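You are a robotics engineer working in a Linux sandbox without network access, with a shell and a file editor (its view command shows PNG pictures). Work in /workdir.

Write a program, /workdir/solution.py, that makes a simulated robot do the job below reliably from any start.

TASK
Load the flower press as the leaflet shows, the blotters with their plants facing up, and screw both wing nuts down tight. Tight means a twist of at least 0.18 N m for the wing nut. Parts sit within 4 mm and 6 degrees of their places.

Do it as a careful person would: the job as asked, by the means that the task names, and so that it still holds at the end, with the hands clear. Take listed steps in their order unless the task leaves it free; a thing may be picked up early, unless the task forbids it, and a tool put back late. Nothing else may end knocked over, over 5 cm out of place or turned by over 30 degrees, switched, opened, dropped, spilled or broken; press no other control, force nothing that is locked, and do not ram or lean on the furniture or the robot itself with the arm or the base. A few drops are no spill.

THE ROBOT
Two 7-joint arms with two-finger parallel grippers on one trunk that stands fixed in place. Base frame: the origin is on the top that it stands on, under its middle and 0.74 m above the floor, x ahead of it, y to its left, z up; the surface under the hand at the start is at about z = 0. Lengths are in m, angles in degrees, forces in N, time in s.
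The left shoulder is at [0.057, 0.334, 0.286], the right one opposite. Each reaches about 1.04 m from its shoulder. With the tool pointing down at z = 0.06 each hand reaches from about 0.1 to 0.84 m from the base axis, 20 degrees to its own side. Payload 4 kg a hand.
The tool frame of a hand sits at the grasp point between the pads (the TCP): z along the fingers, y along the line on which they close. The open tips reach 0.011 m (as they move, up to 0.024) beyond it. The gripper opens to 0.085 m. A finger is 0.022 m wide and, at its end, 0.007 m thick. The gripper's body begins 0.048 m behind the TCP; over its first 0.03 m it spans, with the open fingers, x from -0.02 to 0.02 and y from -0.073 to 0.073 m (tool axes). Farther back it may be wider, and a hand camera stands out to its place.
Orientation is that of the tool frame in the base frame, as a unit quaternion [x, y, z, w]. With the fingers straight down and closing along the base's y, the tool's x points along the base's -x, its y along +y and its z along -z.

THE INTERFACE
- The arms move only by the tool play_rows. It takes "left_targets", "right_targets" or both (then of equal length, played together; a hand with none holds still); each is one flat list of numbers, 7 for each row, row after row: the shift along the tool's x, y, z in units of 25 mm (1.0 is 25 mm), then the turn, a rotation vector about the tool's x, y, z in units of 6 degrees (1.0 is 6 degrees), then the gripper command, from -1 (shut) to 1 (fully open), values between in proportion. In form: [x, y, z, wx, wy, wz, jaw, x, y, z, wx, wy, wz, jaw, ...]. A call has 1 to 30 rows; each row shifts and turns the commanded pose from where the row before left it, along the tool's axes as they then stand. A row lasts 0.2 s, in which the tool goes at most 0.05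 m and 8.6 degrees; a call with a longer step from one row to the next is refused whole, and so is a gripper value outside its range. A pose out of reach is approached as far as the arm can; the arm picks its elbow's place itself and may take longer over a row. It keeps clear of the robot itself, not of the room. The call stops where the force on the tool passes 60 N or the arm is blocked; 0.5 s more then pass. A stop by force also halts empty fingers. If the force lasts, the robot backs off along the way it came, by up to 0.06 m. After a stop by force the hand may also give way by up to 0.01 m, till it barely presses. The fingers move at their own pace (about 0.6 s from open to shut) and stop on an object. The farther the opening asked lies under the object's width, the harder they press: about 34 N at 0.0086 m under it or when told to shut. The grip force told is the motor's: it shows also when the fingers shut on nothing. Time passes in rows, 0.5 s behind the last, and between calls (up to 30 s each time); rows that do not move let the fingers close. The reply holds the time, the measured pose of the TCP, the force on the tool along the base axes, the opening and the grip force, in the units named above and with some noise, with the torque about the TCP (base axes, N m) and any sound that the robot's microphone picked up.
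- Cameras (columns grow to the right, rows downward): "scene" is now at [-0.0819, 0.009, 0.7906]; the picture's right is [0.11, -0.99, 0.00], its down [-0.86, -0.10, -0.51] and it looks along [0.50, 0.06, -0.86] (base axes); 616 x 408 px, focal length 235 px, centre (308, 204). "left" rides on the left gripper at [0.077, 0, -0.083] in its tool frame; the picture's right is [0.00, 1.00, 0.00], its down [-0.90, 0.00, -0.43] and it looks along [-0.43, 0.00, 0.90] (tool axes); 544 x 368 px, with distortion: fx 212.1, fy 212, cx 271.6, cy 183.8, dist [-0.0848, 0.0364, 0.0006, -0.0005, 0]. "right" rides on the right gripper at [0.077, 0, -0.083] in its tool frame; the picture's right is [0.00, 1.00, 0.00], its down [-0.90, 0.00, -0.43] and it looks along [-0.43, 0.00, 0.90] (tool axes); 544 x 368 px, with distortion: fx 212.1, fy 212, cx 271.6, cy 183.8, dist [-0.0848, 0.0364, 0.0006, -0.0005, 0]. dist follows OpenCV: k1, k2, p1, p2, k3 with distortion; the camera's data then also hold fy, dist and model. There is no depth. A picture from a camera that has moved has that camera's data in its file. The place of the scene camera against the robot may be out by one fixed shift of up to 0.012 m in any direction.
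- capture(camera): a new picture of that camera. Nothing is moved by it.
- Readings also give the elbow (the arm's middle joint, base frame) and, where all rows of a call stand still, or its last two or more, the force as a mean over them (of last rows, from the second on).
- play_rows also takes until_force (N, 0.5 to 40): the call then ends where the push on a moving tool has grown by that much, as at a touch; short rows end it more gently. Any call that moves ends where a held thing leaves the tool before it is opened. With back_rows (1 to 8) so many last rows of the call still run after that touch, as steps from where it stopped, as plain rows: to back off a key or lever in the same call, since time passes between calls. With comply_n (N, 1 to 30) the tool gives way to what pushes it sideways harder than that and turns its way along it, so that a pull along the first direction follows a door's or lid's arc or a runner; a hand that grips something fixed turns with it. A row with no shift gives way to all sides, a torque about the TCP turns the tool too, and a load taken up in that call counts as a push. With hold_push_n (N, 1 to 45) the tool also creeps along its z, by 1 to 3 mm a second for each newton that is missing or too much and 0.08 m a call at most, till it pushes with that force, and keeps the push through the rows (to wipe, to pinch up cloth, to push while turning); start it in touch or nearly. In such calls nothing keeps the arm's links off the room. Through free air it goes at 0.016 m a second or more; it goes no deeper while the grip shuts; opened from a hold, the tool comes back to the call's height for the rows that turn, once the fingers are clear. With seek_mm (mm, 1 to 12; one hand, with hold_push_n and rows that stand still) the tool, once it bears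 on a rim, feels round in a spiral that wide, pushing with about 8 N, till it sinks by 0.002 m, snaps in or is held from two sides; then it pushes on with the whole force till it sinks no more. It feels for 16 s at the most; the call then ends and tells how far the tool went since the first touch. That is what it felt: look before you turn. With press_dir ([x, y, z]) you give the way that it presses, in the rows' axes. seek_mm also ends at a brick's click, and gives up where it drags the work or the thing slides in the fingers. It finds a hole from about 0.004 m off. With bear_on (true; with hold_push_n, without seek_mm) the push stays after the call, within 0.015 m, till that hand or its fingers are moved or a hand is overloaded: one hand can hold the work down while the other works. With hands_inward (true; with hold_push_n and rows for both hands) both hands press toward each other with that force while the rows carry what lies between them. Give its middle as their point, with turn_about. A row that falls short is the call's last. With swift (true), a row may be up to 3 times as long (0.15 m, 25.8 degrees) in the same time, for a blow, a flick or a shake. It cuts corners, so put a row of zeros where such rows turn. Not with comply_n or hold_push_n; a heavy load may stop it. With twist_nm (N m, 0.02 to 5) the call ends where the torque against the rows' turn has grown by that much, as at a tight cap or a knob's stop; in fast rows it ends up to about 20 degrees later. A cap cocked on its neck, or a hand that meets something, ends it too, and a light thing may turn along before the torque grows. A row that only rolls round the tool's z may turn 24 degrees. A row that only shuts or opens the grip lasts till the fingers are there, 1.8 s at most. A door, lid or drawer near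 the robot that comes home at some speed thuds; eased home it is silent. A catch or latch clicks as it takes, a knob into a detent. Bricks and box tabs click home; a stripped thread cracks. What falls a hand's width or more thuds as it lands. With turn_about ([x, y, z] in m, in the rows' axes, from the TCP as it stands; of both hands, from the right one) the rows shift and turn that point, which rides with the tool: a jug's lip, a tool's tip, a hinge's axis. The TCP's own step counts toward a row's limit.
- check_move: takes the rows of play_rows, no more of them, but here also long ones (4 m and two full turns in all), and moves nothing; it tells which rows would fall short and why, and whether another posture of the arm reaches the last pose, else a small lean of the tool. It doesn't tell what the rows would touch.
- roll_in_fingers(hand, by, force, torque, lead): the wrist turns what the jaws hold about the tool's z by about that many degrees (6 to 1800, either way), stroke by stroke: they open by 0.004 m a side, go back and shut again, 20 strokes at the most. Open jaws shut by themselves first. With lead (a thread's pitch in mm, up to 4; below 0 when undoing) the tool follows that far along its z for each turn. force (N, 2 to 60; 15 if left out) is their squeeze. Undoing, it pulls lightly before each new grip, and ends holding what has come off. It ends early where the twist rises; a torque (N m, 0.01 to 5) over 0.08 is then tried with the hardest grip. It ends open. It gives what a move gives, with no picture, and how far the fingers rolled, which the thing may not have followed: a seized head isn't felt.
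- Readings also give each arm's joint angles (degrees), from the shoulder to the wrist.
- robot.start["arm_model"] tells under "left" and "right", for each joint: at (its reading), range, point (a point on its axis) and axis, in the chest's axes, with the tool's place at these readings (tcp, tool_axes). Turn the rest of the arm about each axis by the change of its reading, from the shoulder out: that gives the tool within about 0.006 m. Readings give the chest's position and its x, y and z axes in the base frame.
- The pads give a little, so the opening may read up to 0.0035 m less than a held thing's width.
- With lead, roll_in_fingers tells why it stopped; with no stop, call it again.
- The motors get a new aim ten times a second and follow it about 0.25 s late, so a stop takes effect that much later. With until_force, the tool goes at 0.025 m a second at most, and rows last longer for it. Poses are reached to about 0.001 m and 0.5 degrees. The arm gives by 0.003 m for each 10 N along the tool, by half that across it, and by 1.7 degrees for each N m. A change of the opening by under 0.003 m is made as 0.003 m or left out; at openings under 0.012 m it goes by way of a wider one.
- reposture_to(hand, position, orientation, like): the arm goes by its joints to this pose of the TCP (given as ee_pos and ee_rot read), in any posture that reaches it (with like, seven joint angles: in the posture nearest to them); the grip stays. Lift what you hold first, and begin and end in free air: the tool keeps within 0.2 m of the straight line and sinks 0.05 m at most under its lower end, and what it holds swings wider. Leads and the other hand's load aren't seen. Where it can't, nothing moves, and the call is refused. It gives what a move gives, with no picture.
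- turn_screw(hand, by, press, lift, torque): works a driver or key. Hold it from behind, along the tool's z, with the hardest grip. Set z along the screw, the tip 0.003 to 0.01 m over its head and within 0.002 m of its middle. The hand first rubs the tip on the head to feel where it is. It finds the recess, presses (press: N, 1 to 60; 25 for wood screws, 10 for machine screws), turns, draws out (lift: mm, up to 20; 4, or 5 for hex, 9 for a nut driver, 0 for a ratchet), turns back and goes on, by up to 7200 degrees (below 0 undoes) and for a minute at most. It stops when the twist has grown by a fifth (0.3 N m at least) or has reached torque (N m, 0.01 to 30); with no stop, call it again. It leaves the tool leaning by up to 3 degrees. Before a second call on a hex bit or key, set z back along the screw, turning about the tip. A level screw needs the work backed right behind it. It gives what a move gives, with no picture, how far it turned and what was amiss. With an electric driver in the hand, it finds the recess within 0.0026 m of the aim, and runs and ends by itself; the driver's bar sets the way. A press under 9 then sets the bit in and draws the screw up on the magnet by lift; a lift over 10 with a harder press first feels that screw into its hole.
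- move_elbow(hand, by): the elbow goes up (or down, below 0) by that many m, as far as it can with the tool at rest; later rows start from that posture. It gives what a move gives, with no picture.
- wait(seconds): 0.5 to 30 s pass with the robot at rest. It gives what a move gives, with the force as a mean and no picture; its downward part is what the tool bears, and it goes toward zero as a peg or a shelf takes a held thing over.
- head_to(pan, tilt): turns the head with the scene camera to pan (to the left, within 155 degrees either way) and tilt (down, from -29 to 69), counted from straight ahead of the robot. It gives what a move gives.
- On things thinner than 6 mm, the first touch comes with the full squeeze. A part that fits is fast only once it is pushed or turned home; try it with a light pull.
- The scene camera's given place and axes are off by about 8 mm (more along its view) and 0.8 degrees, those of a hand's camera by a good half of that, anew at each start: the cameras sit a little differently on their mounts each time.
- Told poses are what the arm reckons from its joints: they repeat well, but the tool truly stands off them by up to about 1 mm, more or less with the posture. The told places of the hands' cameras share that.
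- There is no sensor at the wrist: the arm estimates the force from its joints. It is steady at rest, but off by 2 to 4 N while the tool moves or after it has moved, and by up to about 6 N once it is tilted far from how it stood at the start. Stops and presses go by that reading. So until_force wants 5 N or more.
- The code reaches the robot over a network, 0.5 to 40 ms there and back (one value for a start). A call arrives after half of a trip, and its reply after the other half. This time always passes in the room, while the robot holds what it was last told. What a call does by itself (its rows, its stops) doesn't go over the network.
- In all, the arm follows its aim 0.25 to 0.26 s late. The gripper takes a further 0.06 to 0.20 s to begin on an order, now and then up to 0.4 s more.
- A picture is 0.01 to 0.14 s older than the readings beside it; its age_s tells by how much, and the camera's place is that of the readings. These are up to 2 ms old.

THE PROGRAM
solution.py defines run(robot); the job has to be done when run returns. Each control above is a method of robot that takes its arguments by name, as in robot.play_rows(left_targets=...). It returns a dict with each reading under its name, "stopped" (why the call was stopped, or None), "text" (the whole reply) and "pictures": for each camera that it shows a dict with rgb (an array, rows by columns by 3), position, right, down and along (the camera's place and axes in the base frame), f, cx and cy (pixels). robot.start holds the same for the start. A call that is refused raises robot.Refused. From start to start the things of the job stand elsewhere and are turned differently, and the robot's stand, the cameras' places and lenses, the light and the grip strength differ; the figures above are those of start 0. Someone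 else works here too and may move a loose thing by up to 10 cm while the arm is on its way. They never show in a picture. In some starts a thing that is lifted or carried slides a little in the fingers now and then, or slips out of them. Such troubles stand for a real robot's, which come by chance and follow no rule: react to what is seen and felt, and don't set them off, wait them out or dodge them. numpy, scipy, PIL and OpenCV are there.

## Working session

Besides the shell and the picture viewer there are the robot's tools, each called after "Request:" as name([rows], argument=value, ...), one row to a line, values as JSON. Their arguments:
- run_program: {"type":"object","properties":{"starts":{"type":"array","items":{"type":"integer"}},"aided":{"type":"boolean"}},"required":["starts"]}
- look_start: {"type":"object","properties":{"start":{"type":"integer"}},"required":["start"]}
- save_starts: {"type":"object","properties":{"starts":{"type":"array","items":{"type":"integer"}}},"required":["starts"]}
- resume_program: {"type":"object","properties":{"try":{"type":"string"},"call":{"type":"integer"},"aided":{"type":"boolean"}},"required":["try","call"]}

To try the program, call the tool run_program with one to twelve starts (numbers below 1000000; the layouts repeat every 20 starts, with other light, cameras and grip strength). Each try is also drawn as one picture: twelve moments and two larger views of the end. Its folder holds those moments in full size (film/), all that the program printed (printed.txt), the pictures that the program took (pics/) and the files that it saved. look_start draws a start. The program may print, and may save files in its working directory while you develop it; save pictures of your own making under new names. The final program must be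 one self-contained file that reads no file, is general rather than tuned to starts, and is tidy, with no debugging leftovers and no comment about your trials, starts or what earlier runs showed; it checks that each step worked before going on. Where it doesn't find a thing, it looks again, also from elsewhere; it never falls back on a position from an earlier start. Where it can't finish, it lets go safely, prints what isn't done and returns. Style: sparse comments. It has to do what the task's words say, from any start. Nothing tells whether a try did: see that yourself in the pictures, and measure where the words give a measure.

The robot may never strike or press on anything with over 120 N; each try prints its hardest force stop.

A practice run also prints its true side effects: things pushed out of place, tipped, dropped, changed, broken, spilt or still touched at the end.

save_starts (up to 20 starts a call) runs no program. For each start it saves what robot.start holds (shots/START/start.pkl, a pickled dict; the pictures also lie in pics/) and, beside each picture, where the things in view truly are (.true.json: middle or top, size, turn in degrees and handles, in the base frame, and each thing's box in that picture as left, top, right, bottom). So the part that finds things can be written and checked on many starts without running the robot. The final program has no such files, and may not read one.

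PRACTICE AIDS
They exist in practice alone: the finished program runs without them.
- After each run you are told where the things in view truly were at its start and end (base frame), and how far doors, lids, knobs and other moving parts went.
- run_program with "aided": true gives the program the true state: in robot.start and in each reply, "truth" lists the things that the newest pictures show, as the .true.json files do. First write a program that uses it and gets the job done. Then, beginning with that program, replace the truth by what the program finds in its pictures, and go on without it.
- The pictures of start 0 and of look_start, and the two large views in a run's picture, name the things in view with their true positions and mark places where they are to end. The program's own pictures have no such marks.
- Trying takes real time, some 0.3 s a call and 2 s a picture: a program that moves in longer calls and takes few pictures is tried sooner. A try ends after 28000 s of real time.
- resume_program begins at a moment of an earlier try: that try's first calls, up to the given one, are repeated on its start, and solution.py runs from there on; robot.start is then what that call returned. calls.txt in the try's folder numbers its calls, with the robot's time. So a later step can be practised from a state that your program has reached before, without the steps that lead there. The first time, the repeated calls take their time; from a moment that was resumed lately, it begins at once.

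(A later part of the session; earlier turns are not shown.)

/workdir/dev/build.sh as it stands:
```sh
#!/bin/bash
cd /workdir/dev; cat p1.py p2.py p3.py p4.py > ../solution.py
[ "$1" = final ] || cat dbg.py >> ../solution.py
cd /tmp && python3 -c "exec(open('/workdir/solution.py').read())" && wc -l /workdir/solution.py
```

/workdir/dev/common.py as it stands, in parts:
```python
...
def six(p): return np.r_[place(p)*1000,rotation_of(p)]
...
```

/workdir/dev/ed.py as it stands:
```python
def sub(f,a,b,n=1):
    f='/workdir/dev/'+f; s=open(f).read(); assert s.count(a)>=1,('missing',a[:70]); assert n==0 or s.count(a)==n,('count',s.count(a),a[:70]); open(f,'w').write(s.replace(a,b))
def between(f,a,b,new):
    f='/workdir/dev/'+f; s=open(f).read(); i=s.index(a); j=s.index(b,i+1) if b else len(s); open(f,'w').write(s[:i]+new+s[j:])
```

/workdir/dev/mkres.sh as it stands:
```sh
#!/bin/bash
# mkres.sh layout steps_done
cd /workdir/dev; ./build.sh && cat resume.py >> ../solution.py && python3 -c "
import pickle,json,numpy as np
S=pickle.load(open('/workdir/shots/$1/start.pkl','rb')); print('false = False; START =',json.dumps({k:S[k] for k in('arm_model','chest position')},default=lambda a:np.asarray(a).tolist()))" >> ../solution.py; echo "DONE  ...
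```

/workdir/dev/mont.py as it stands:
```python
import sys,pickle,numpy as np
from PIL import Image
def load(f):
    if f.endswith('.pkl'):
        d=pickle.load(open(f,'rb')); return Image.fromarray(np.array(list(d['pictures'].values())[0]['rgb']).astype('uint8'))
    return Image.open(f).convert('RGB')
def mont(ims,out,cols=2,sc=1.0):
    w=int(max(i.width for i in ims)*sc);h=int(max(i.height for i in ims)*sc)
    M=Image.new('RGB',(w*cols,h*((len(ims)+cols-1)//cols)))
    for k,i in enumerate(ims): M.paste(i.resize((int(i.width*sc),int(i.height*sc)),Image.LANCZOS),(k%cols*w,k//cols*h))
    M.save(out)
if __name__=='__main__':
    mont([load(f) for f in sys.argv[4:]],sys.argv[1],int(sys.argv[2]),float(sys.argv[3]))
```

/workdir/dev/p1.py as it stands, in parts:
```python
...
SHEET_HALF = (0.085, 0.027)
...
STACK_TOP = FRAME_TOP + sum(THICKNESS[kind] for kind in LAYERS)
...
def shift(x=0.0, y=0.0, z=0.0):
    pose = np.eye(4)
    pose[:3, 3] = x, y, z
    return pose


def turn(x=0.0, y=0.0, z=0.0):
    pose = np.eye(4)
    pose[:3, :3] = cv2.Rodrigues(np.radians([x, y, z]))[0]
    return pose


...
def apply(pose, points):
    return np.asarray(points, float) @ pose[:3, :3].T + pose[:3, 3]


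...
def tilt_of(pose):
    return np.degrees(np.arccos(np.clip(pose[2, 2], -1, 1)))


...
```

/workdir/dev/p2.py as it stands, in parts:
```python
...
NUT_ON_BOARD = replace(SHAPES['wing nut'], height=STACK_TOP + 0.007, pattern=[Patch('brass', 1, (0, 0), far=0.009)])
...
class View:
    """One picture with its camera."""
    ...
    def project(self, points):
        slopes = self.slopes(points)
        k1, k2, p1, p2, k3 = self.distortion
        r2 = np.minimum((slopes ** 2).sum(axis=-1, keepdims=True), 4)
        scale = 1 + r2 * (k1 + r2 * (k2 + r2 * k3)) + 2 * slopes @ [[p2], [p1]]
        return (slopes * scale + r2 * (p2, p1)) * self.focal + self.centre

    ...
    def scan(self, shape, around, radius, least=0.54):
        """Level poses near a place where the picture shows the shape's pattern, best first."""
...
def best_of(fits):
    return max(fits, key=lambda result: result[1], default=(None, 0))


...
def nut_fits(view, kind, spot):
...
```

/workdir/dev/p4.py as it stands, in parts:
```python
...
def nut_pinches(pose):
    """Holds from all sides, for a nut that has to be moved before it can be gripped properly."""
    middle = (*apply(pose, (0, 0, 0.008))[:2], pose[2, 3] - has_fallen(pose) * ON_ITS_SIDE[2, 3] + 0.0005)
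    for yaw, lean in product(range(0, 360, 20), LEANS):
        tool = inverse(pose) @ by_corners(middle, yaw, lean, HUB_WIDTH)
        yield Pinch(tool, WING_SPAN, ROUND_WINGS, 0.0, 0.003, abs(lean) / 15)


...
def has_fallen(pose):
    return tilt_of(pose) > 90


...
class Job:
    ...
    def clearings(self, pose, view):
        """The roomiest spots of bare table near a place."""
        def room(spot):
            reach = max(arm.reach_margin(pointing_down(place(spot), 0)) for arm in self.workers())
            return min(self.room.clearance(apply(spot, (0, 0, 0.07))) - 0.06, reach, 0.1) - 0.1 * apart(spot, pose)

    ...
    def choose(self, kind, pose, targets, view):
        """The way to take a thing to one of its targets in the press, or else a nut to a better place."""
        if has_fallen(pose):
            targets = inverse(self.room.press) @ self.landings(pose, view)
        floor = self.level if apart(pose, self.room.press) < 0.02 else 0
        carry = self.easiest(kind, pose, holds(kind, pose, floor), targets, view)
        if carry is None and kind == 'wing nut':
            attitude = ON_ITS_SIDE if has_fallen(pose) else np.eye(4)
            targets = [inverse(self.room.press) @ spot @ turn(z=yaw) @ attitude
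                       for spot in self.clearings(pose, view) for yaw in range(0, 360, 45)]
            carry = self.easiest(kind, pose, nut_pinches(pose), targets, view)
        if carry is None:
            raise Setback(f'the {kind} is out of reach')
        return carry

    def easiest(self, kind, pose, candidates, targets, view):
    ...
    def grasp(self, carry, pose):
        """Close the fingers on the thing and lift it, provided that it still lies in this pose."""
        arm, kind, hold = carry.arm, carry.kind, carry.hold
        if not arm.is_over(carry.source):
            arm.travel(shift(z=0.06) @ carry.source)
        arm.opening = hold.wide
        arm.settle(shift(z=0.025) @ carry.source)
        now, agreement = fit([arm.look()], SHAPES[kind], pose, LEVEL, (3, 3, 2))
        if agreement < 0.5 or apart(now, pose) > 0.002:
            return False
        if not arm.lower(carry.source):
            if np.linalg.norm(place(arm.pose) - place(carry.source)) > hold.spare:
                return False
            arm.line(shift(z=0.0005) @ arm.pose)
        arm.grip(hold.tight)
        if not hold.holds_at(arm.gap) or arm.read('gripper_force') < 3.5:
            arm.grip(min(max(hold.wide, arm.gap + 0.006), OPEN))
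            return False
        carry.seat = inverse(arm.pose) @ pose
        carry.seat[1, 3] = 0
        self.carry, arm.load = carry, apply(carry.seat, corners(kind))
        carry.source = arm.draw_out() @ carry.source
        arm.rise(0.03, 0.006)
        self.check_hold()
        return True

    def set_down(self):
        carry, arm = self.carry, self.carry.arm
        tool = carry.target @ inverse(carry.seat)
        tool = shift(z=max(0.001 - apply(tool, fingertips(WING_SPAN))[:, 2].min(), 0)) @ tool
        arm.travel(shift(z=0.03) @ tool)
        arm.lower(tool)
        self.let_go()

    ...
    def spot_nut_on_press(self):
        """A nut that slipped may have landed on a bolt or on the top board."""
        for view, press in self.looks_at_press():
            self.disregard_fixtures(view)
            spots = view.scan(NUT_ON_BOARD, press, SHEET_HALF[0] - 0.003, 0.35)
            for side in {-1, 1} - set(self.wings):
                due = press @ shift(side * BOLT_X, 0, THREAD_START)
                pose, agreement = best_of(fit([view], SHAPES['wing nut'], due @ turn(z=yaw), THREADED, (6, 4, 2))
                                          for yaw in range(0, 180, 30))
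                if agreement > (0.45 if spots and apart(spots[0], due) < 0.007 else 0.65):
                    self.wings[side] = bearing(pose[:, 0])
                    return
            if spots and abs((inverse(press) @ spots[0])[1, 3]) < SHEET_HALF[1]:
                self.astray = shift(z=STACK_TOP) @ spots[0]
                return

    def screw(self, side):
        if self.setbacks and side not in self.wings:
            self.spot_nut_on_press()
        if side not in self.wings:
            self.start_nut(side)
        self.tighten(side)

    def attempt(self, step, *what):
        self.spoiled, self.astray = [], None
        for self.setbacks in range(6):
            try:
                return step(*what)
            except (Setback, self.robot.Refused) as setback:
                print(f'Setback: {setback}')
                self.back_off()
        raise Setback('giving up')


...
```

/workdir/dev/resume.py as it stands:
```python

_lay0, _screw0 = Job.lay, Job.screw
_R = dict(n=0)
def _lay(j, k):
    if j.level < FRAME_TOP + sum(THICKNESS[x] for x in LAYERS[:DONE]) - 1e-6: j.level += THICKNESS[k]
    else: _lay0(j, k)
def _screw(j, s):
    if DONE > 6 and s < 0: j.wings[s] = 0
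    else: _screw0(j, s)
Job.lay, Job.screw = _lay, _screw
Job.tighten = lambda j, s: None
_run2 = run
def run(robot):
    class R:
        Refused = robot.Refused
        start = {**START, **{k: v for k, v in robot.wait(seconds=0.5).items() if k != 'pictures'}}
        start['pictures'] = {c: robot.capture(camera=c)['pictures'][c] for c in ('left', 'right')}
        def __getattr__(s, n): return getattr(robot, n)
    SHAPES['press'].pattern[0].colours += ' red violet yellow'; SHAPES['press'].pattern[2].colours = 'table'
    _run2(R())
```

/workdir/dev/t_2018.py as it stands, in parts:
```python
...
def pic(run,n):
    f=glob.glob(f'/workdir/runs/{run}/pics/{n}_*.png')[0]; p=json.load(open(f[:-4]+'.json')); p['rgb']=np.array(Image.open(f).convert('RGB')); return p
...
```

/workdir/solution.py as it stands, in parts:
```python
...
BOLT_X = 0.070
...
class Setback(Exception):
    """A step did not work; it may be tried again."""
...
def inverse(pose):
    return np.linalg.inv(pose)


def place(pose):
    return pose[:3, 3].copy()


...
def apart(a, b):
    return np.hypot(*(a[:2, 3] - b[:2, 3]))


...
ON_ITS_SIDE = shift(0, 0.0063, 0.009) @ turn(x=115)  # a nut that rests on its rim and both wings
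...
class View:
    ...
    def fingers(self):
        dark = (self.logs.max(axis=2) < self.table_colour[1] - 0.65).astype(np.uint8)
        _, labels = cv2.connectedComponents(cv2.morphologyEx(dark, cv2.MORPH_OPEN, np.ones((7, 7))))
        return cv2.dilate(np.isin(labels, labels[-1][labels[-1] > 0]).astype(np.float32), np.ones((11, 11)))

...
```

View /workdir/runs/062_start4005/film.png

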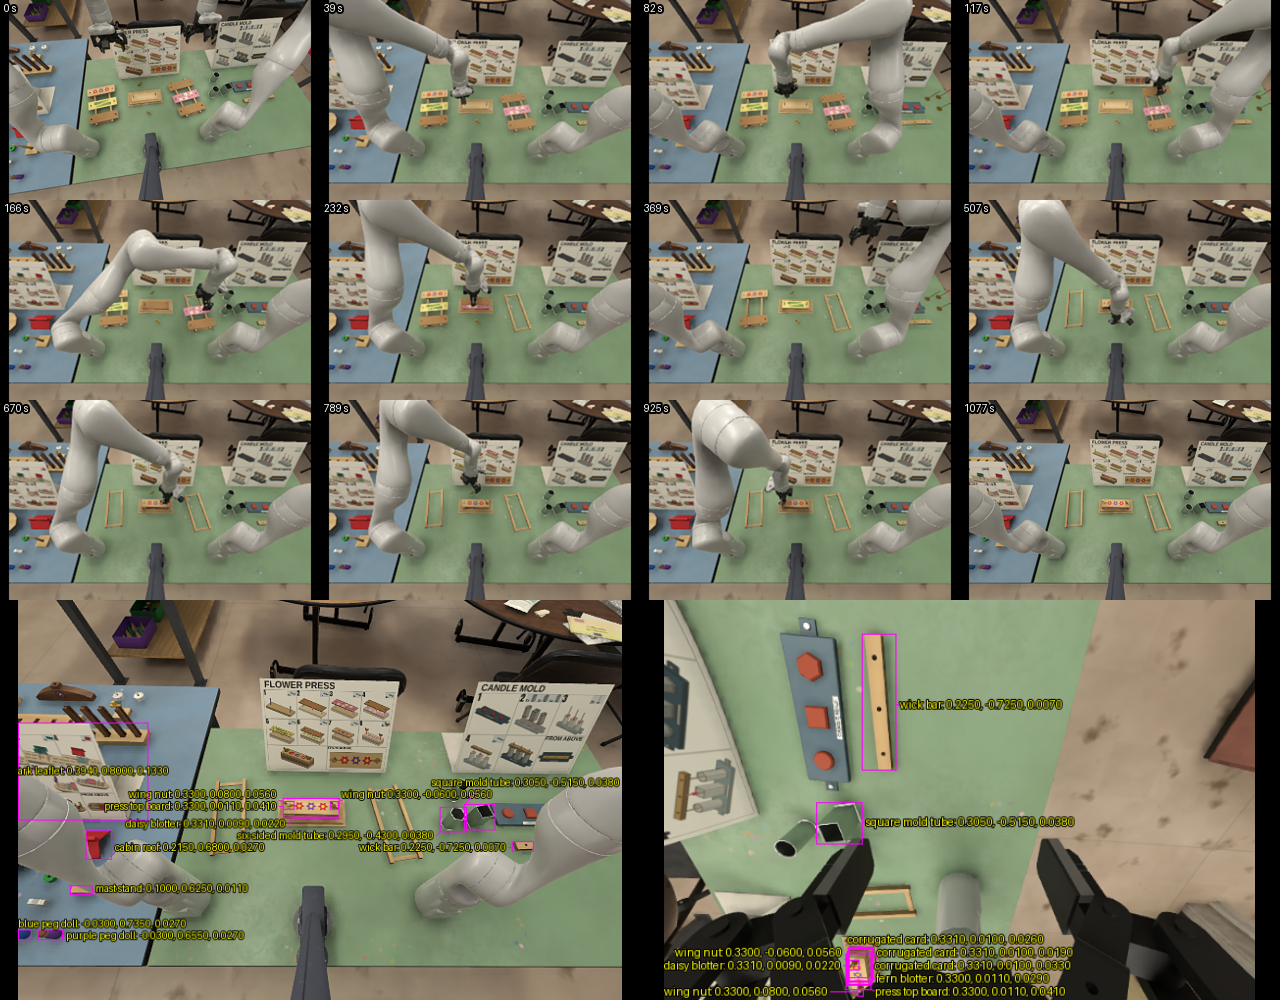

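```bash
cd /workdir/dev && cat strip.py && ls ../runs/063_start4010/pics/*.png | wc -l && ls ../runs/063_start4010/pics/*.png | xargs -n1 basename | tr '\n' ' ' | cut -c1-2000; python3 strip.py 063_start4013 '-2:' 2 1.2 a.png; cat t_2018.py | head -20
```

```text
import sys,glob
from PIL import Image, ImageDraw
from mont import mont
F=sorted(glob.glob(f'/workdir/runs/{sys.argv[1]}/pics/*.png')); F=eval('F[%s]'%sys.argv[2]); ims=[]
for f in F:
    im=Image.open(f).convert('RGB').resize((int(544*float(sys.argv[4])),int(368*float(sys.argv[4]))),Image.LANCZOS); ImageDraw.Draw(im).text((2,2),f.split('/')[-1][:-4],fill=(255,0,0)); ims.append(im)
mont(ims,sys.argv[5],int(sys.argv[3]),1)
149
000_left.png 000_right.png 000_scene.png 015_scene.png 022_left.png 028_left.png 034_left.png 040_left.png 048_left.png 060_left.png 067_left.png 072_left.png 079_left.png 087_left.png 094_left.png 1000_left.png 1010_right.png 1014_right.png 1018_right.png 1023_right.png 1027_right.png 112_left.png 119_left.png 124_left.png 127_left.png 140_left.png 148_left.png 155_left.png 169_left.png 176_left.png 181_left.png 184_left.png 196_left.png 204_left.png 210_left.png 216_left.png 227_left.png 234_left.png 238_left.png 254_left.png 258_left.png 270_left.png 278_left.png 284_scene.png 286_scene.png 291_left.png 297_left.png 308_left.png 314_left.png 319_left.png 328_left.png 336_left.png 342_left.png 349_left.png 356_left.png 360_left.png 366_left.png 374_left.png 380_left.png 386_left.png 397_left.png 423_left.png 522_left.png 529_left.png 535_left.png 549_left.png 574_left.png 581_left.png 585_left.png 591_scene.png 593_scene.png 598_left.png 602_left.png 606_left.png 610_left.png 614_left.png 626_right.png 630_right.png 634_right.png 638_right.png 642_right.png 653_left.png 659_left.png 663_left.png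 669_left.png 673_left.png 679_left.png 683_left.png 690_left.png 694_left.png 700_left.png 704_left.png 710_scene.png 712_scene.png 717_left.png 721_left.png 726_left.png 730_left.png 734_left.png 747_right.png 751_right.png 755_right.png 759_right.png 763_right.png 772_left.png 778_left.png 783_left.png 789_left.png 793_left.png 799_left.png 803_left.png 809_left.png 813_left.png 820_scene.png 822_scene.png 827_left.png 831_left.png 835_left.png 840_left.png 845_left.png 855_right.png 860_right.png 864_right.png 868_right.png 872_right.png 882_left.png 888_left.png 892_left.png 899_scene.png 901_scene.png 906_left.png 911_left.png 915_left.png 919_left.png 923_left.png 934_right.png 938_right.png 943_right.png 947_right.png 951_right.png 960_left.png 966_left.png 970_left.png 977_scene.png 979_scene.png 984_left.png 988_left.png 992_left.png 996_left.png 
from common import *
def pic(run,n):
    f=glob.glob(f'/workdir/runs/{run}/pics/{n}_*.png')[0]; p=json.load(open(f[:-4]+'.json')); p['rgb']=np.array(Image.open(f).convert('RGB')); return p
if __name__=='__main__':
  print(list(pic('052_start2018',604)))
  ims=[]
  for n in (419,425,432,598,604,608,614,777,803,809,819):
    p=pic('052_start2018',n); v=View(p,tool=np.eye(4))
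    near=shift(0.23,-0.08)
    spots=v.scan(SHAPES['wing nut'],near,0.06,0.3)
    th=max([t for t in np.arange(0.3,1.2,0.03) if v.scan(SHAPES['wing nut'],near,0.06,t)]+[0])
    F=nut_fits(v,'wing nut',spots[0]) if spots else []
    b=best_of(F)
    print(n,'scan %.2f'%th,None if b[0] is None else (six(b[0]),round(b[1],2),tilt_of(b[0])))
    if b[0] is not None: ims.append(draw(v,[(b[0],SHAPES['wing nut'].parts)],5,(380,300),str(n)))
  mont(ims,'/tmp/m.png',4,1)
```

View /workdir/dev/a.png

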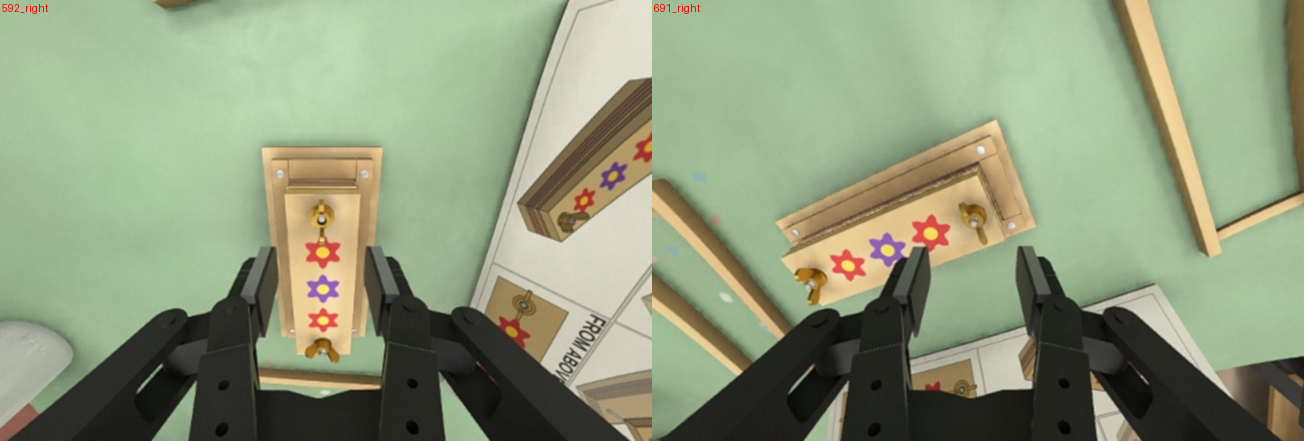

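```bash
cd /workdir/dev && cat > t_4010.py <<'E'
from t_2018 import *
ims=[]; press=shift(.28,.46)@turn(z=-90)
for n in (549,574,581,585,653,659,663,669):
    p=pic('063_start4010',n); v=View(p,tool=np.eye(4))
    near=shift(0.268,0.525,STACK_TOP)
    spots=v.scan(NUT_ON_BOARD,press,SHEET_HALF[0]-0.003,0.35)
    b=best_of(nut_fits(v,'wing nut',near))
    print(n,[six(s)[:2] for s in spots[:3]],six(b[0]),round(b[1],2),round(tilt_of(b[0])))
    c=v.project(apply(near,[(0,0,.008)]))[0]
    im=Image.fromarray(p['rgb']).crop((int(c[0])-40,int(c[1])-32,int(c[0])+40,int(c[1])+32)).resize((400,320),Image.BICUBIC); ImageDraw.Draw(im).text((3,3),str(n),fill=(255,0,0)); ims.append(im)
mont(ims,'a.png',4,1)
E
python3 t_4010.py; sed -n 1,110p p2.py | grep -nE "ON_ITS_SIDE|WING|NUT_ON_BOARD|wing nut|FREE|LEVEL|THREADED"
```

```text
549 [] [268. 525.  47.   0.   0.   0.] 0.0 0
574 [array([275.09, 522.18]), array([282.05, 388.82])] [274.86 522.27  47.     0.     0.    35.76] 0.58 0
581 [array([263.23, 525.45]), array([268.55, 389.64])] [266.38 526.08  47.     0.     0.    -4.66] 0.59 0
585 [array([266.09, 524.64]), array([276.73, 388.82])] [266.77 526.25  47.     0.     0.    68.88] 0.77 0
653 [array([275.5 , 522.18]), array([282.45, 388.82])] [274.8  522.12  47.     0.     0.    39.98] 0.54 0
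659 [array([262.82, 525.45]), array([268.55, 390.05])] [ 266.    522.04   56.     20.66 -143.34  -91.32] 0.52 115
663 [array([266.09, 525.05]), array([276.73, 389.23])] [269.25 519.83  47.     0.     0.    27.17] 0.76 0
669 [array([280.82, 383.91]), array([266.91, 511.55]), array([282.86, 399.05])] [263.81 522.37  56.   100.99  63.31  40.34] 0.53 115
71:WING = np.array([(x, y, z) for y in (-1.6, 1.6)
73:ON_ITS_SIDE = shift(0, 0.0063, 0.009) @ turn(x=115)  # a nut that rests on its rim and both wings
93:    'wing nut': Shape('brass yellow', 0.007,
98:                      [disc(0.009, [0, 0.002]), disc(0.0062, [0, 0.01]), WING, WING * (-1, 1, 1)], period=1),
106:NUT_ON_BOARD = replace(SHAPES['wing nut'], height=STACK_TOP + 0.007, pattern=[Patch('brass', 1, (0, 0), far=0.009)])
```

View /workdir/dev/a.png

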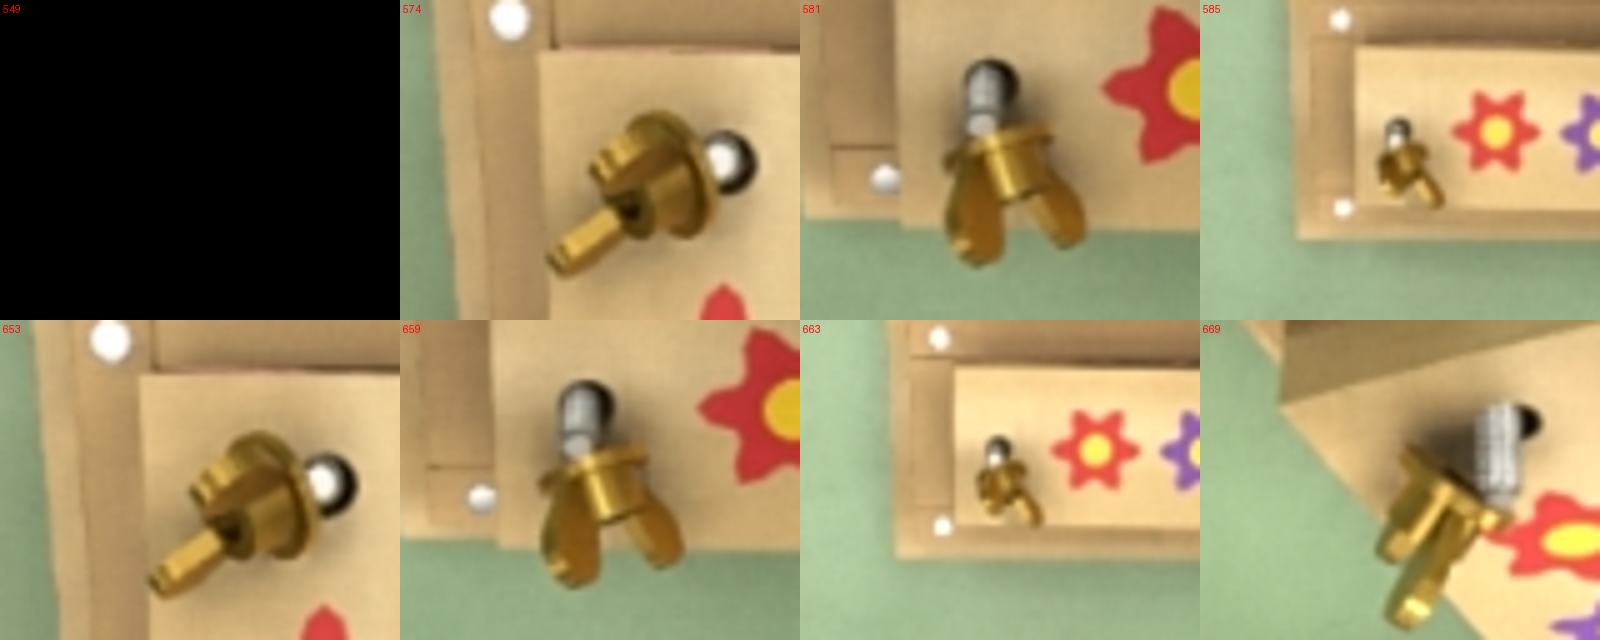

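```bash
cd /workdir/dev && cp p4.py p4_v4.py && python3 - <<'E'
from ed import *
sub('p4.py','''            attitude = ON_ITS_SIDE if has_fallen(pose) else np.eye(4)
            targets = [inverse(self.room.press) @ spot @ turn(z=yaw) @ attitude
                       for spot in self.clearings(pose, view) for yaw in range(0, 360, 45)]
            carry = self.easiest(kind, pose, nut_pinches(pose), targets, view)
        if carry is None:
            raise Setback(f'the {kind} is out of reach')
        return carry
''','''            carry = self.removal(pose, nut_pinches(pose), view)
        if carry is None:
            raise Setback(f'the {kind} is out of reach')
        return carry

    def removal(self, pose, pinches, view):
        """The way to move a nut to bare table just as it lies."""
        attitude = ON_ITS_SIDE if has_fallen(pose) else np.eye(4)
        targets = [inverse(self.room.press) @ spot @ turn(z=yaw) @ attitude
                   for spot in self.clearings(pose, view) for yaw in range(0, 360, 45)]
        return self.easiest('wing nut', pose, pinches, targets, view)
''')
sub('p4.py','''        if agreement < 0.5 or apart(now, pose) > 0.002:
            return False''','''        if not isinstance(hold, Pinch) and (agreement < 0.5 or apart(now, pose) > 0.002):
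            return False''')
sub('p4.py','''                self.astray = shift(z=STACK_TOP) @ spots[0]
                return

''','''                self.astray = shift(z=STACK_TOP) @ spots[0]
                for bolt in (press @ shift(side * BOLT_X) for side in {-1, 1} - set(self.wings)):
                    if 0.007 < apart(self.astray, bolt) < 0.02:
                        self.move_nut_off(bolt, view)
                return

    def move_nut_off(self, bolt, view):
        """A nut beside a bolt may lean on it: pinch it with the bolt midway between the fingers."""
        pose = self.astray
        pinches = [hold for hold in nut_pinches(pose) if abs((inverse(pose @ hold.tool) @ bolt)[1, 3]) < 0.0035]
        carry = self.removal(pose, pinches, view)
        if carry is None:
            return
        if not self.grasp(carry, pose):
            raise Setback('the wing nut beside the bolt is not gripped')
        self.set_down()
        self.astray = shift(*place(carry.target))

''')
E
grep -nE "^ *(55[0-9]|56[0-9]|57[0-4])\b" ../runs/063_start4010/calls.txt | cut -c1-150
cat > h4010.py <<'E'

def _s3(j, s):
    if apply(j.room.press, (s * BOLT_X, 0, 0))[1] < 0.46: j.wings[s] = 0; return
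    j.wings[-s] = 0
    j.setbacks = max(j.setbacks, 1)
    _screw0(j, s)
Job.screw = _s3
E
./mkres.sh 10 7; cat h4010.py >> ../solution.py; sed -i 's/for self.setbacks in range(6)/for self.setbacks in range(3)/' ../solution.py
```

```text
550:550 743.9 s move_elbow
551:551 744.9 s wait
552:552 744.9 s capture
553:553 749.9 s play_rows
554:554 751.1 s move_elbow
555:555 752.1 s wait
556:556 752.1 s capture
557:557 755.9 s play_rows
558:558 756.7 s move_elbow
559:559 757.7 s wait
560:560 757.7 s capture
561:561 764.4 s play_rows
562:562 765.3 s move_elbow
563:563 766.3 s wait
564:564 766.3 s capture
565:565 767.6 s play_rows
566:566 768.4 s move_elbow
567:567 774.2 s play_rows
568:568 775.0 s move_elbow
569:569 781.5 s play_rows
570:570 783.6 s play_rows
571:571 784.4 s play_rows
572:572 785.2 s move_elbow
573:573 785.9 s play_rows
574:574 786.9 s wait
1484 /workdir/solution.py
```

Request:
resume_program(try="063_start4010", call=555, aided=true)

```text
start 4010: the program ran to its end; ended at 1025 s after 226 calls; force stops 0; side effects: none; picture: runs/064_start4010/film.png
truly, at the start (base frame, m): corrugated card middle [0.189, 0.721, 0.016], turned -97.0 degrees; daisy blotter middle [0.24, 0.199, 0.016], turned -83.0 degrees; corrugated card middle [0.329, 0.21, 0.016], turned -83.0 degrees; fern blotter middle [0.278, 0.71, 0.016], turned -97.0 degrees; corrugated card middle [0.15, 0.187, 0.016], turned -83.0 degrees; press top board middle [0.446, 0.727, 0.016], turned 166.0 degrees; wing nut middle [0.224, 0.33, 0.009], turned 17.0 degrees; wing nut middle [0.125, 0.563, 0.009], turned 165.0 degrees; round mold tube middle [0.35, -0.02, 0.038], turned -90.0 degrees; sheet rest middle [0.278, 0.71, 0.007], turned -97.0 degrees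; six-sided mold tube middle [0.245, 0.02, 0.038], turned -98.0 degrees; square mold tube middle [0.255, -0.065, 0.038], turned -78.0 degrees; sheet rest middle [0.24, 0.199, 0.007], turned -83.0 degrees; ark mast middle [0.05, 1.075, 0.068], turned -90.0 degrees; candle mold leaflet middle [0.544, -0.255, 0.133], turned -90.0 degrees; press bottom board middle [0.28, 0.46, 0.032], turned -90.0 degrees
truly, at the end (base frame, m): corrugated card middle [0.28, 0.459, 0.033], turned -90.0 degrees; daisy blotter middle [0.28, 0.459, 0.022], turned 89.0 degrees; corrugated card middle [0.28, 0.46, 0.019], turned 90.0 degrees; fern blotter middle [0.28, 0.458, 0.029], turned -91.0 degrees; corrugated card middle [0.28, 0.458, 0.026], turned 89.0 degrees; press top board middle [0.28, 0.458, 0.041], turned -90.0 degrees; wing nut middle [0.28, 0.39, 0.056], turned -52.0 degrees; wing nut middle [0.28, 0.53, 0.062], turned -150.0 degrees; sheet rest middle [0.278, 0.709, 0.007], turned -97.0 degrees; press bottom board middle [0.28, 0.46, 0.032], turned -90.0 degrees
The press is loaded and both wing nuts are tight.
t 1025.2 calls 223 pics 36
```

```bash
cd /workdir/dev && cp final_v4.py ../solution.py; ./L 064_start4010 'calib|spot_nuts|choose|grasp |grip|lower|locate|set_down|SETBACK|caught|Trace|Error' 210 | head -60
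```

```text
 793.8 calibrated left 0.69 None [0. 0. 0. 0. 0. 0.] leaflet (542.7 402.6 0.0 yaw -91.7 tilt 0.0)
 793.8 calibrated right 0.69 None [0. 0. 0. 0. 0. 0.] leaflet (542.7 402.6 0.0 yaw -91.7 tilt 0.0)
 822.1 calibrated left 0.65 None [0. 0. 0. 0. 0. 0.] leaflet (545.4 408.6 0.0 yaw -91.5 tilt 0.0)
 822.1 calibrated right 0.65 None [0. 0. 0. 0. 0. 0.] leaflet (545.4 408.6 0.0 yaw -91.5 tilt 0.0)
 851.2 calibrated left 0.67 None [0. 0. 0. 0. 0. 0.] leaflet (533.1 426.4 0.0 yaw -91.8 tilt 0.0)
 851.2 calibrated right 0.67 None [0. 0. 0. 0. 0. 0.] leaflet (533.1 426.4 0.0 yaw -91.8 tilt 0.0)
 881.0 calibrated left 0.69 None [0. 0. 0. 0. 0. 0.] leaflet (540.5 405.1 0.0 yaw -91.8 tilt 0.0)
 881.0 calibrated right 0.69 None [0. 0. 0. 0. 0. 0.] leaflet (540.5 405.1 0.0 yaw -91.8 tilt 0.0)
 910.6 calibrated left 0.68 None [0. 0. 0. 0. 0. 0.] leaflet (535.9 510.9 0.0 yaw -91.7 tilt 0.0)
 910.6 calibrated right 0.68 None [0. 0. 0. 0. 0. 0.] leaflet (535.9 510.9 0.0 yaw -91.7 tilt 0.0)
 951.0 calibrated left 0.74 (281.0 460.5 0.0 yaw 90.4 tilt 0.0) [-1.72 -4.27 1.01 0.13 -0.06 -0.49] leaflet (539.8 408.5 0.0 yaw -91.8 tilt 0.0)
 951.0 calibrated right 0.74 None [0. 0. 0. 0. 0. 0.] leaflet (539.8 408.5 0.0 yaw -91.8 tilt 0.0)
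 968.5 lower True (275.6 529.3 73.6 yaw 20.0 lean 10.0) miss [-0.43 -0.07 -0.34 -0.13 -0. -0.01] F [0.0, -2.9, 0.2]
 970.4 grip 0.0000 0.0168 35.1
 972.1 grasp wing nut True q 0.50 [2.03 0.48 0. 0. 0. 4.05]
 972.1 set_down (372.0 478.0 1.0 yaw -0.0 tilt 0.0)
 977.0 lower True (375.3 478.9 27.9 yaw 20.0 lean 9.9) miss [-0.23 0.26 -0.55 0.02 -0.11 0. ] F [-2.2, -2.0, 0.7]
 978.9 grip 0.0490 0.0496 0.1
 980.5 spot_nuts {-1: 0} (372.0 478.0 1.0 yaw 0.0 tilt 0.0) [([0.28, 0.39, 0.056], -52.0, 0), ([0.381, 0.481, 0.009], -132.0, 0)]
 980.5 choose left for (372.0 478.0 1.0 yaw 0.0 tilt 0.0) grasp (372.0 478.0 28.3 yaw 0.0 lean 0.0) roll -25 give roll -12 cost 0.0 Hold
 984.5 locate wing nut (382.6 481.0 0.0 yaw 48.1 tilt 0.0) q 0.96 TRUE wing nut [0.381, 0.481, 0.009] yaw -132.0 tilt 0 z [0.0, 0.018]
 984.5 choose left for (382.6 481.0 0.0 yaw 48.1 tilt 0.0) grasp (382.6 481.0 27.3 yaw 48.1 lean 0.0) roll 23 give roll -12 cost 0.0 Hold
 989.7 locate wing nut (381.9 481.7 0.0 yaw 48.4 tilt 0.0) q 0.95 TRUE wing nut [0.381, 0.481, 0.009] yaw -132.0 tilt 0 z [0.0, 0.018]
 989.7 choose left for (381.9 481.7 0.0 yaw 48.4 tilt 0.0) grasp (381.9 481.7 27.3 yaw 48.4 lean 0.0) roll 23 give roll -12 cost 0.0 Hold
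 995.8 lower True (382.1 481.5 27.0 yaw 48.5 lean 0.2) miss [ 0.07 0.31 0.3 0.09 -0.21 -0.11] F [-1.2, -1.6, 0.1]
 997.5 grip 0.0000 0.0124 34.5
 999.2 grasp wing nut True q 0.85 [-0.13 -0.08 0. 0. 0. 0.24]
1015.8 has_caught True [([0.28, 0.458, 0.041], 0)]
1017.5 grip 0.0290 0.0292 0.1
```

```bash
cd /workdir/dev && python3 - <<'E'
from ed import *
sub('p4.py','''        if carry is None:
            return
        if not self.grasp(carry, pose):
            raise Setback('the wing nut beside the bolt is not gripped')
        self.set_down()
        self.astray = shift(*place(carry.target))
''','''        if carry is not None and self.grasp(carry, pose):
            self.set_down()
            self.astray = shift(*place(carry.target))
''')
E
./build.sh final && awk 'length>120' ../solution.py; cp ../solution.py final_v5.py; grep -nE "truth|open\(|pickle|dbg|_L\(" ../solution.py; diff final_v4.py final_v5.py | wc -l
```

```text
1415 /workdir/solution.py
33
```

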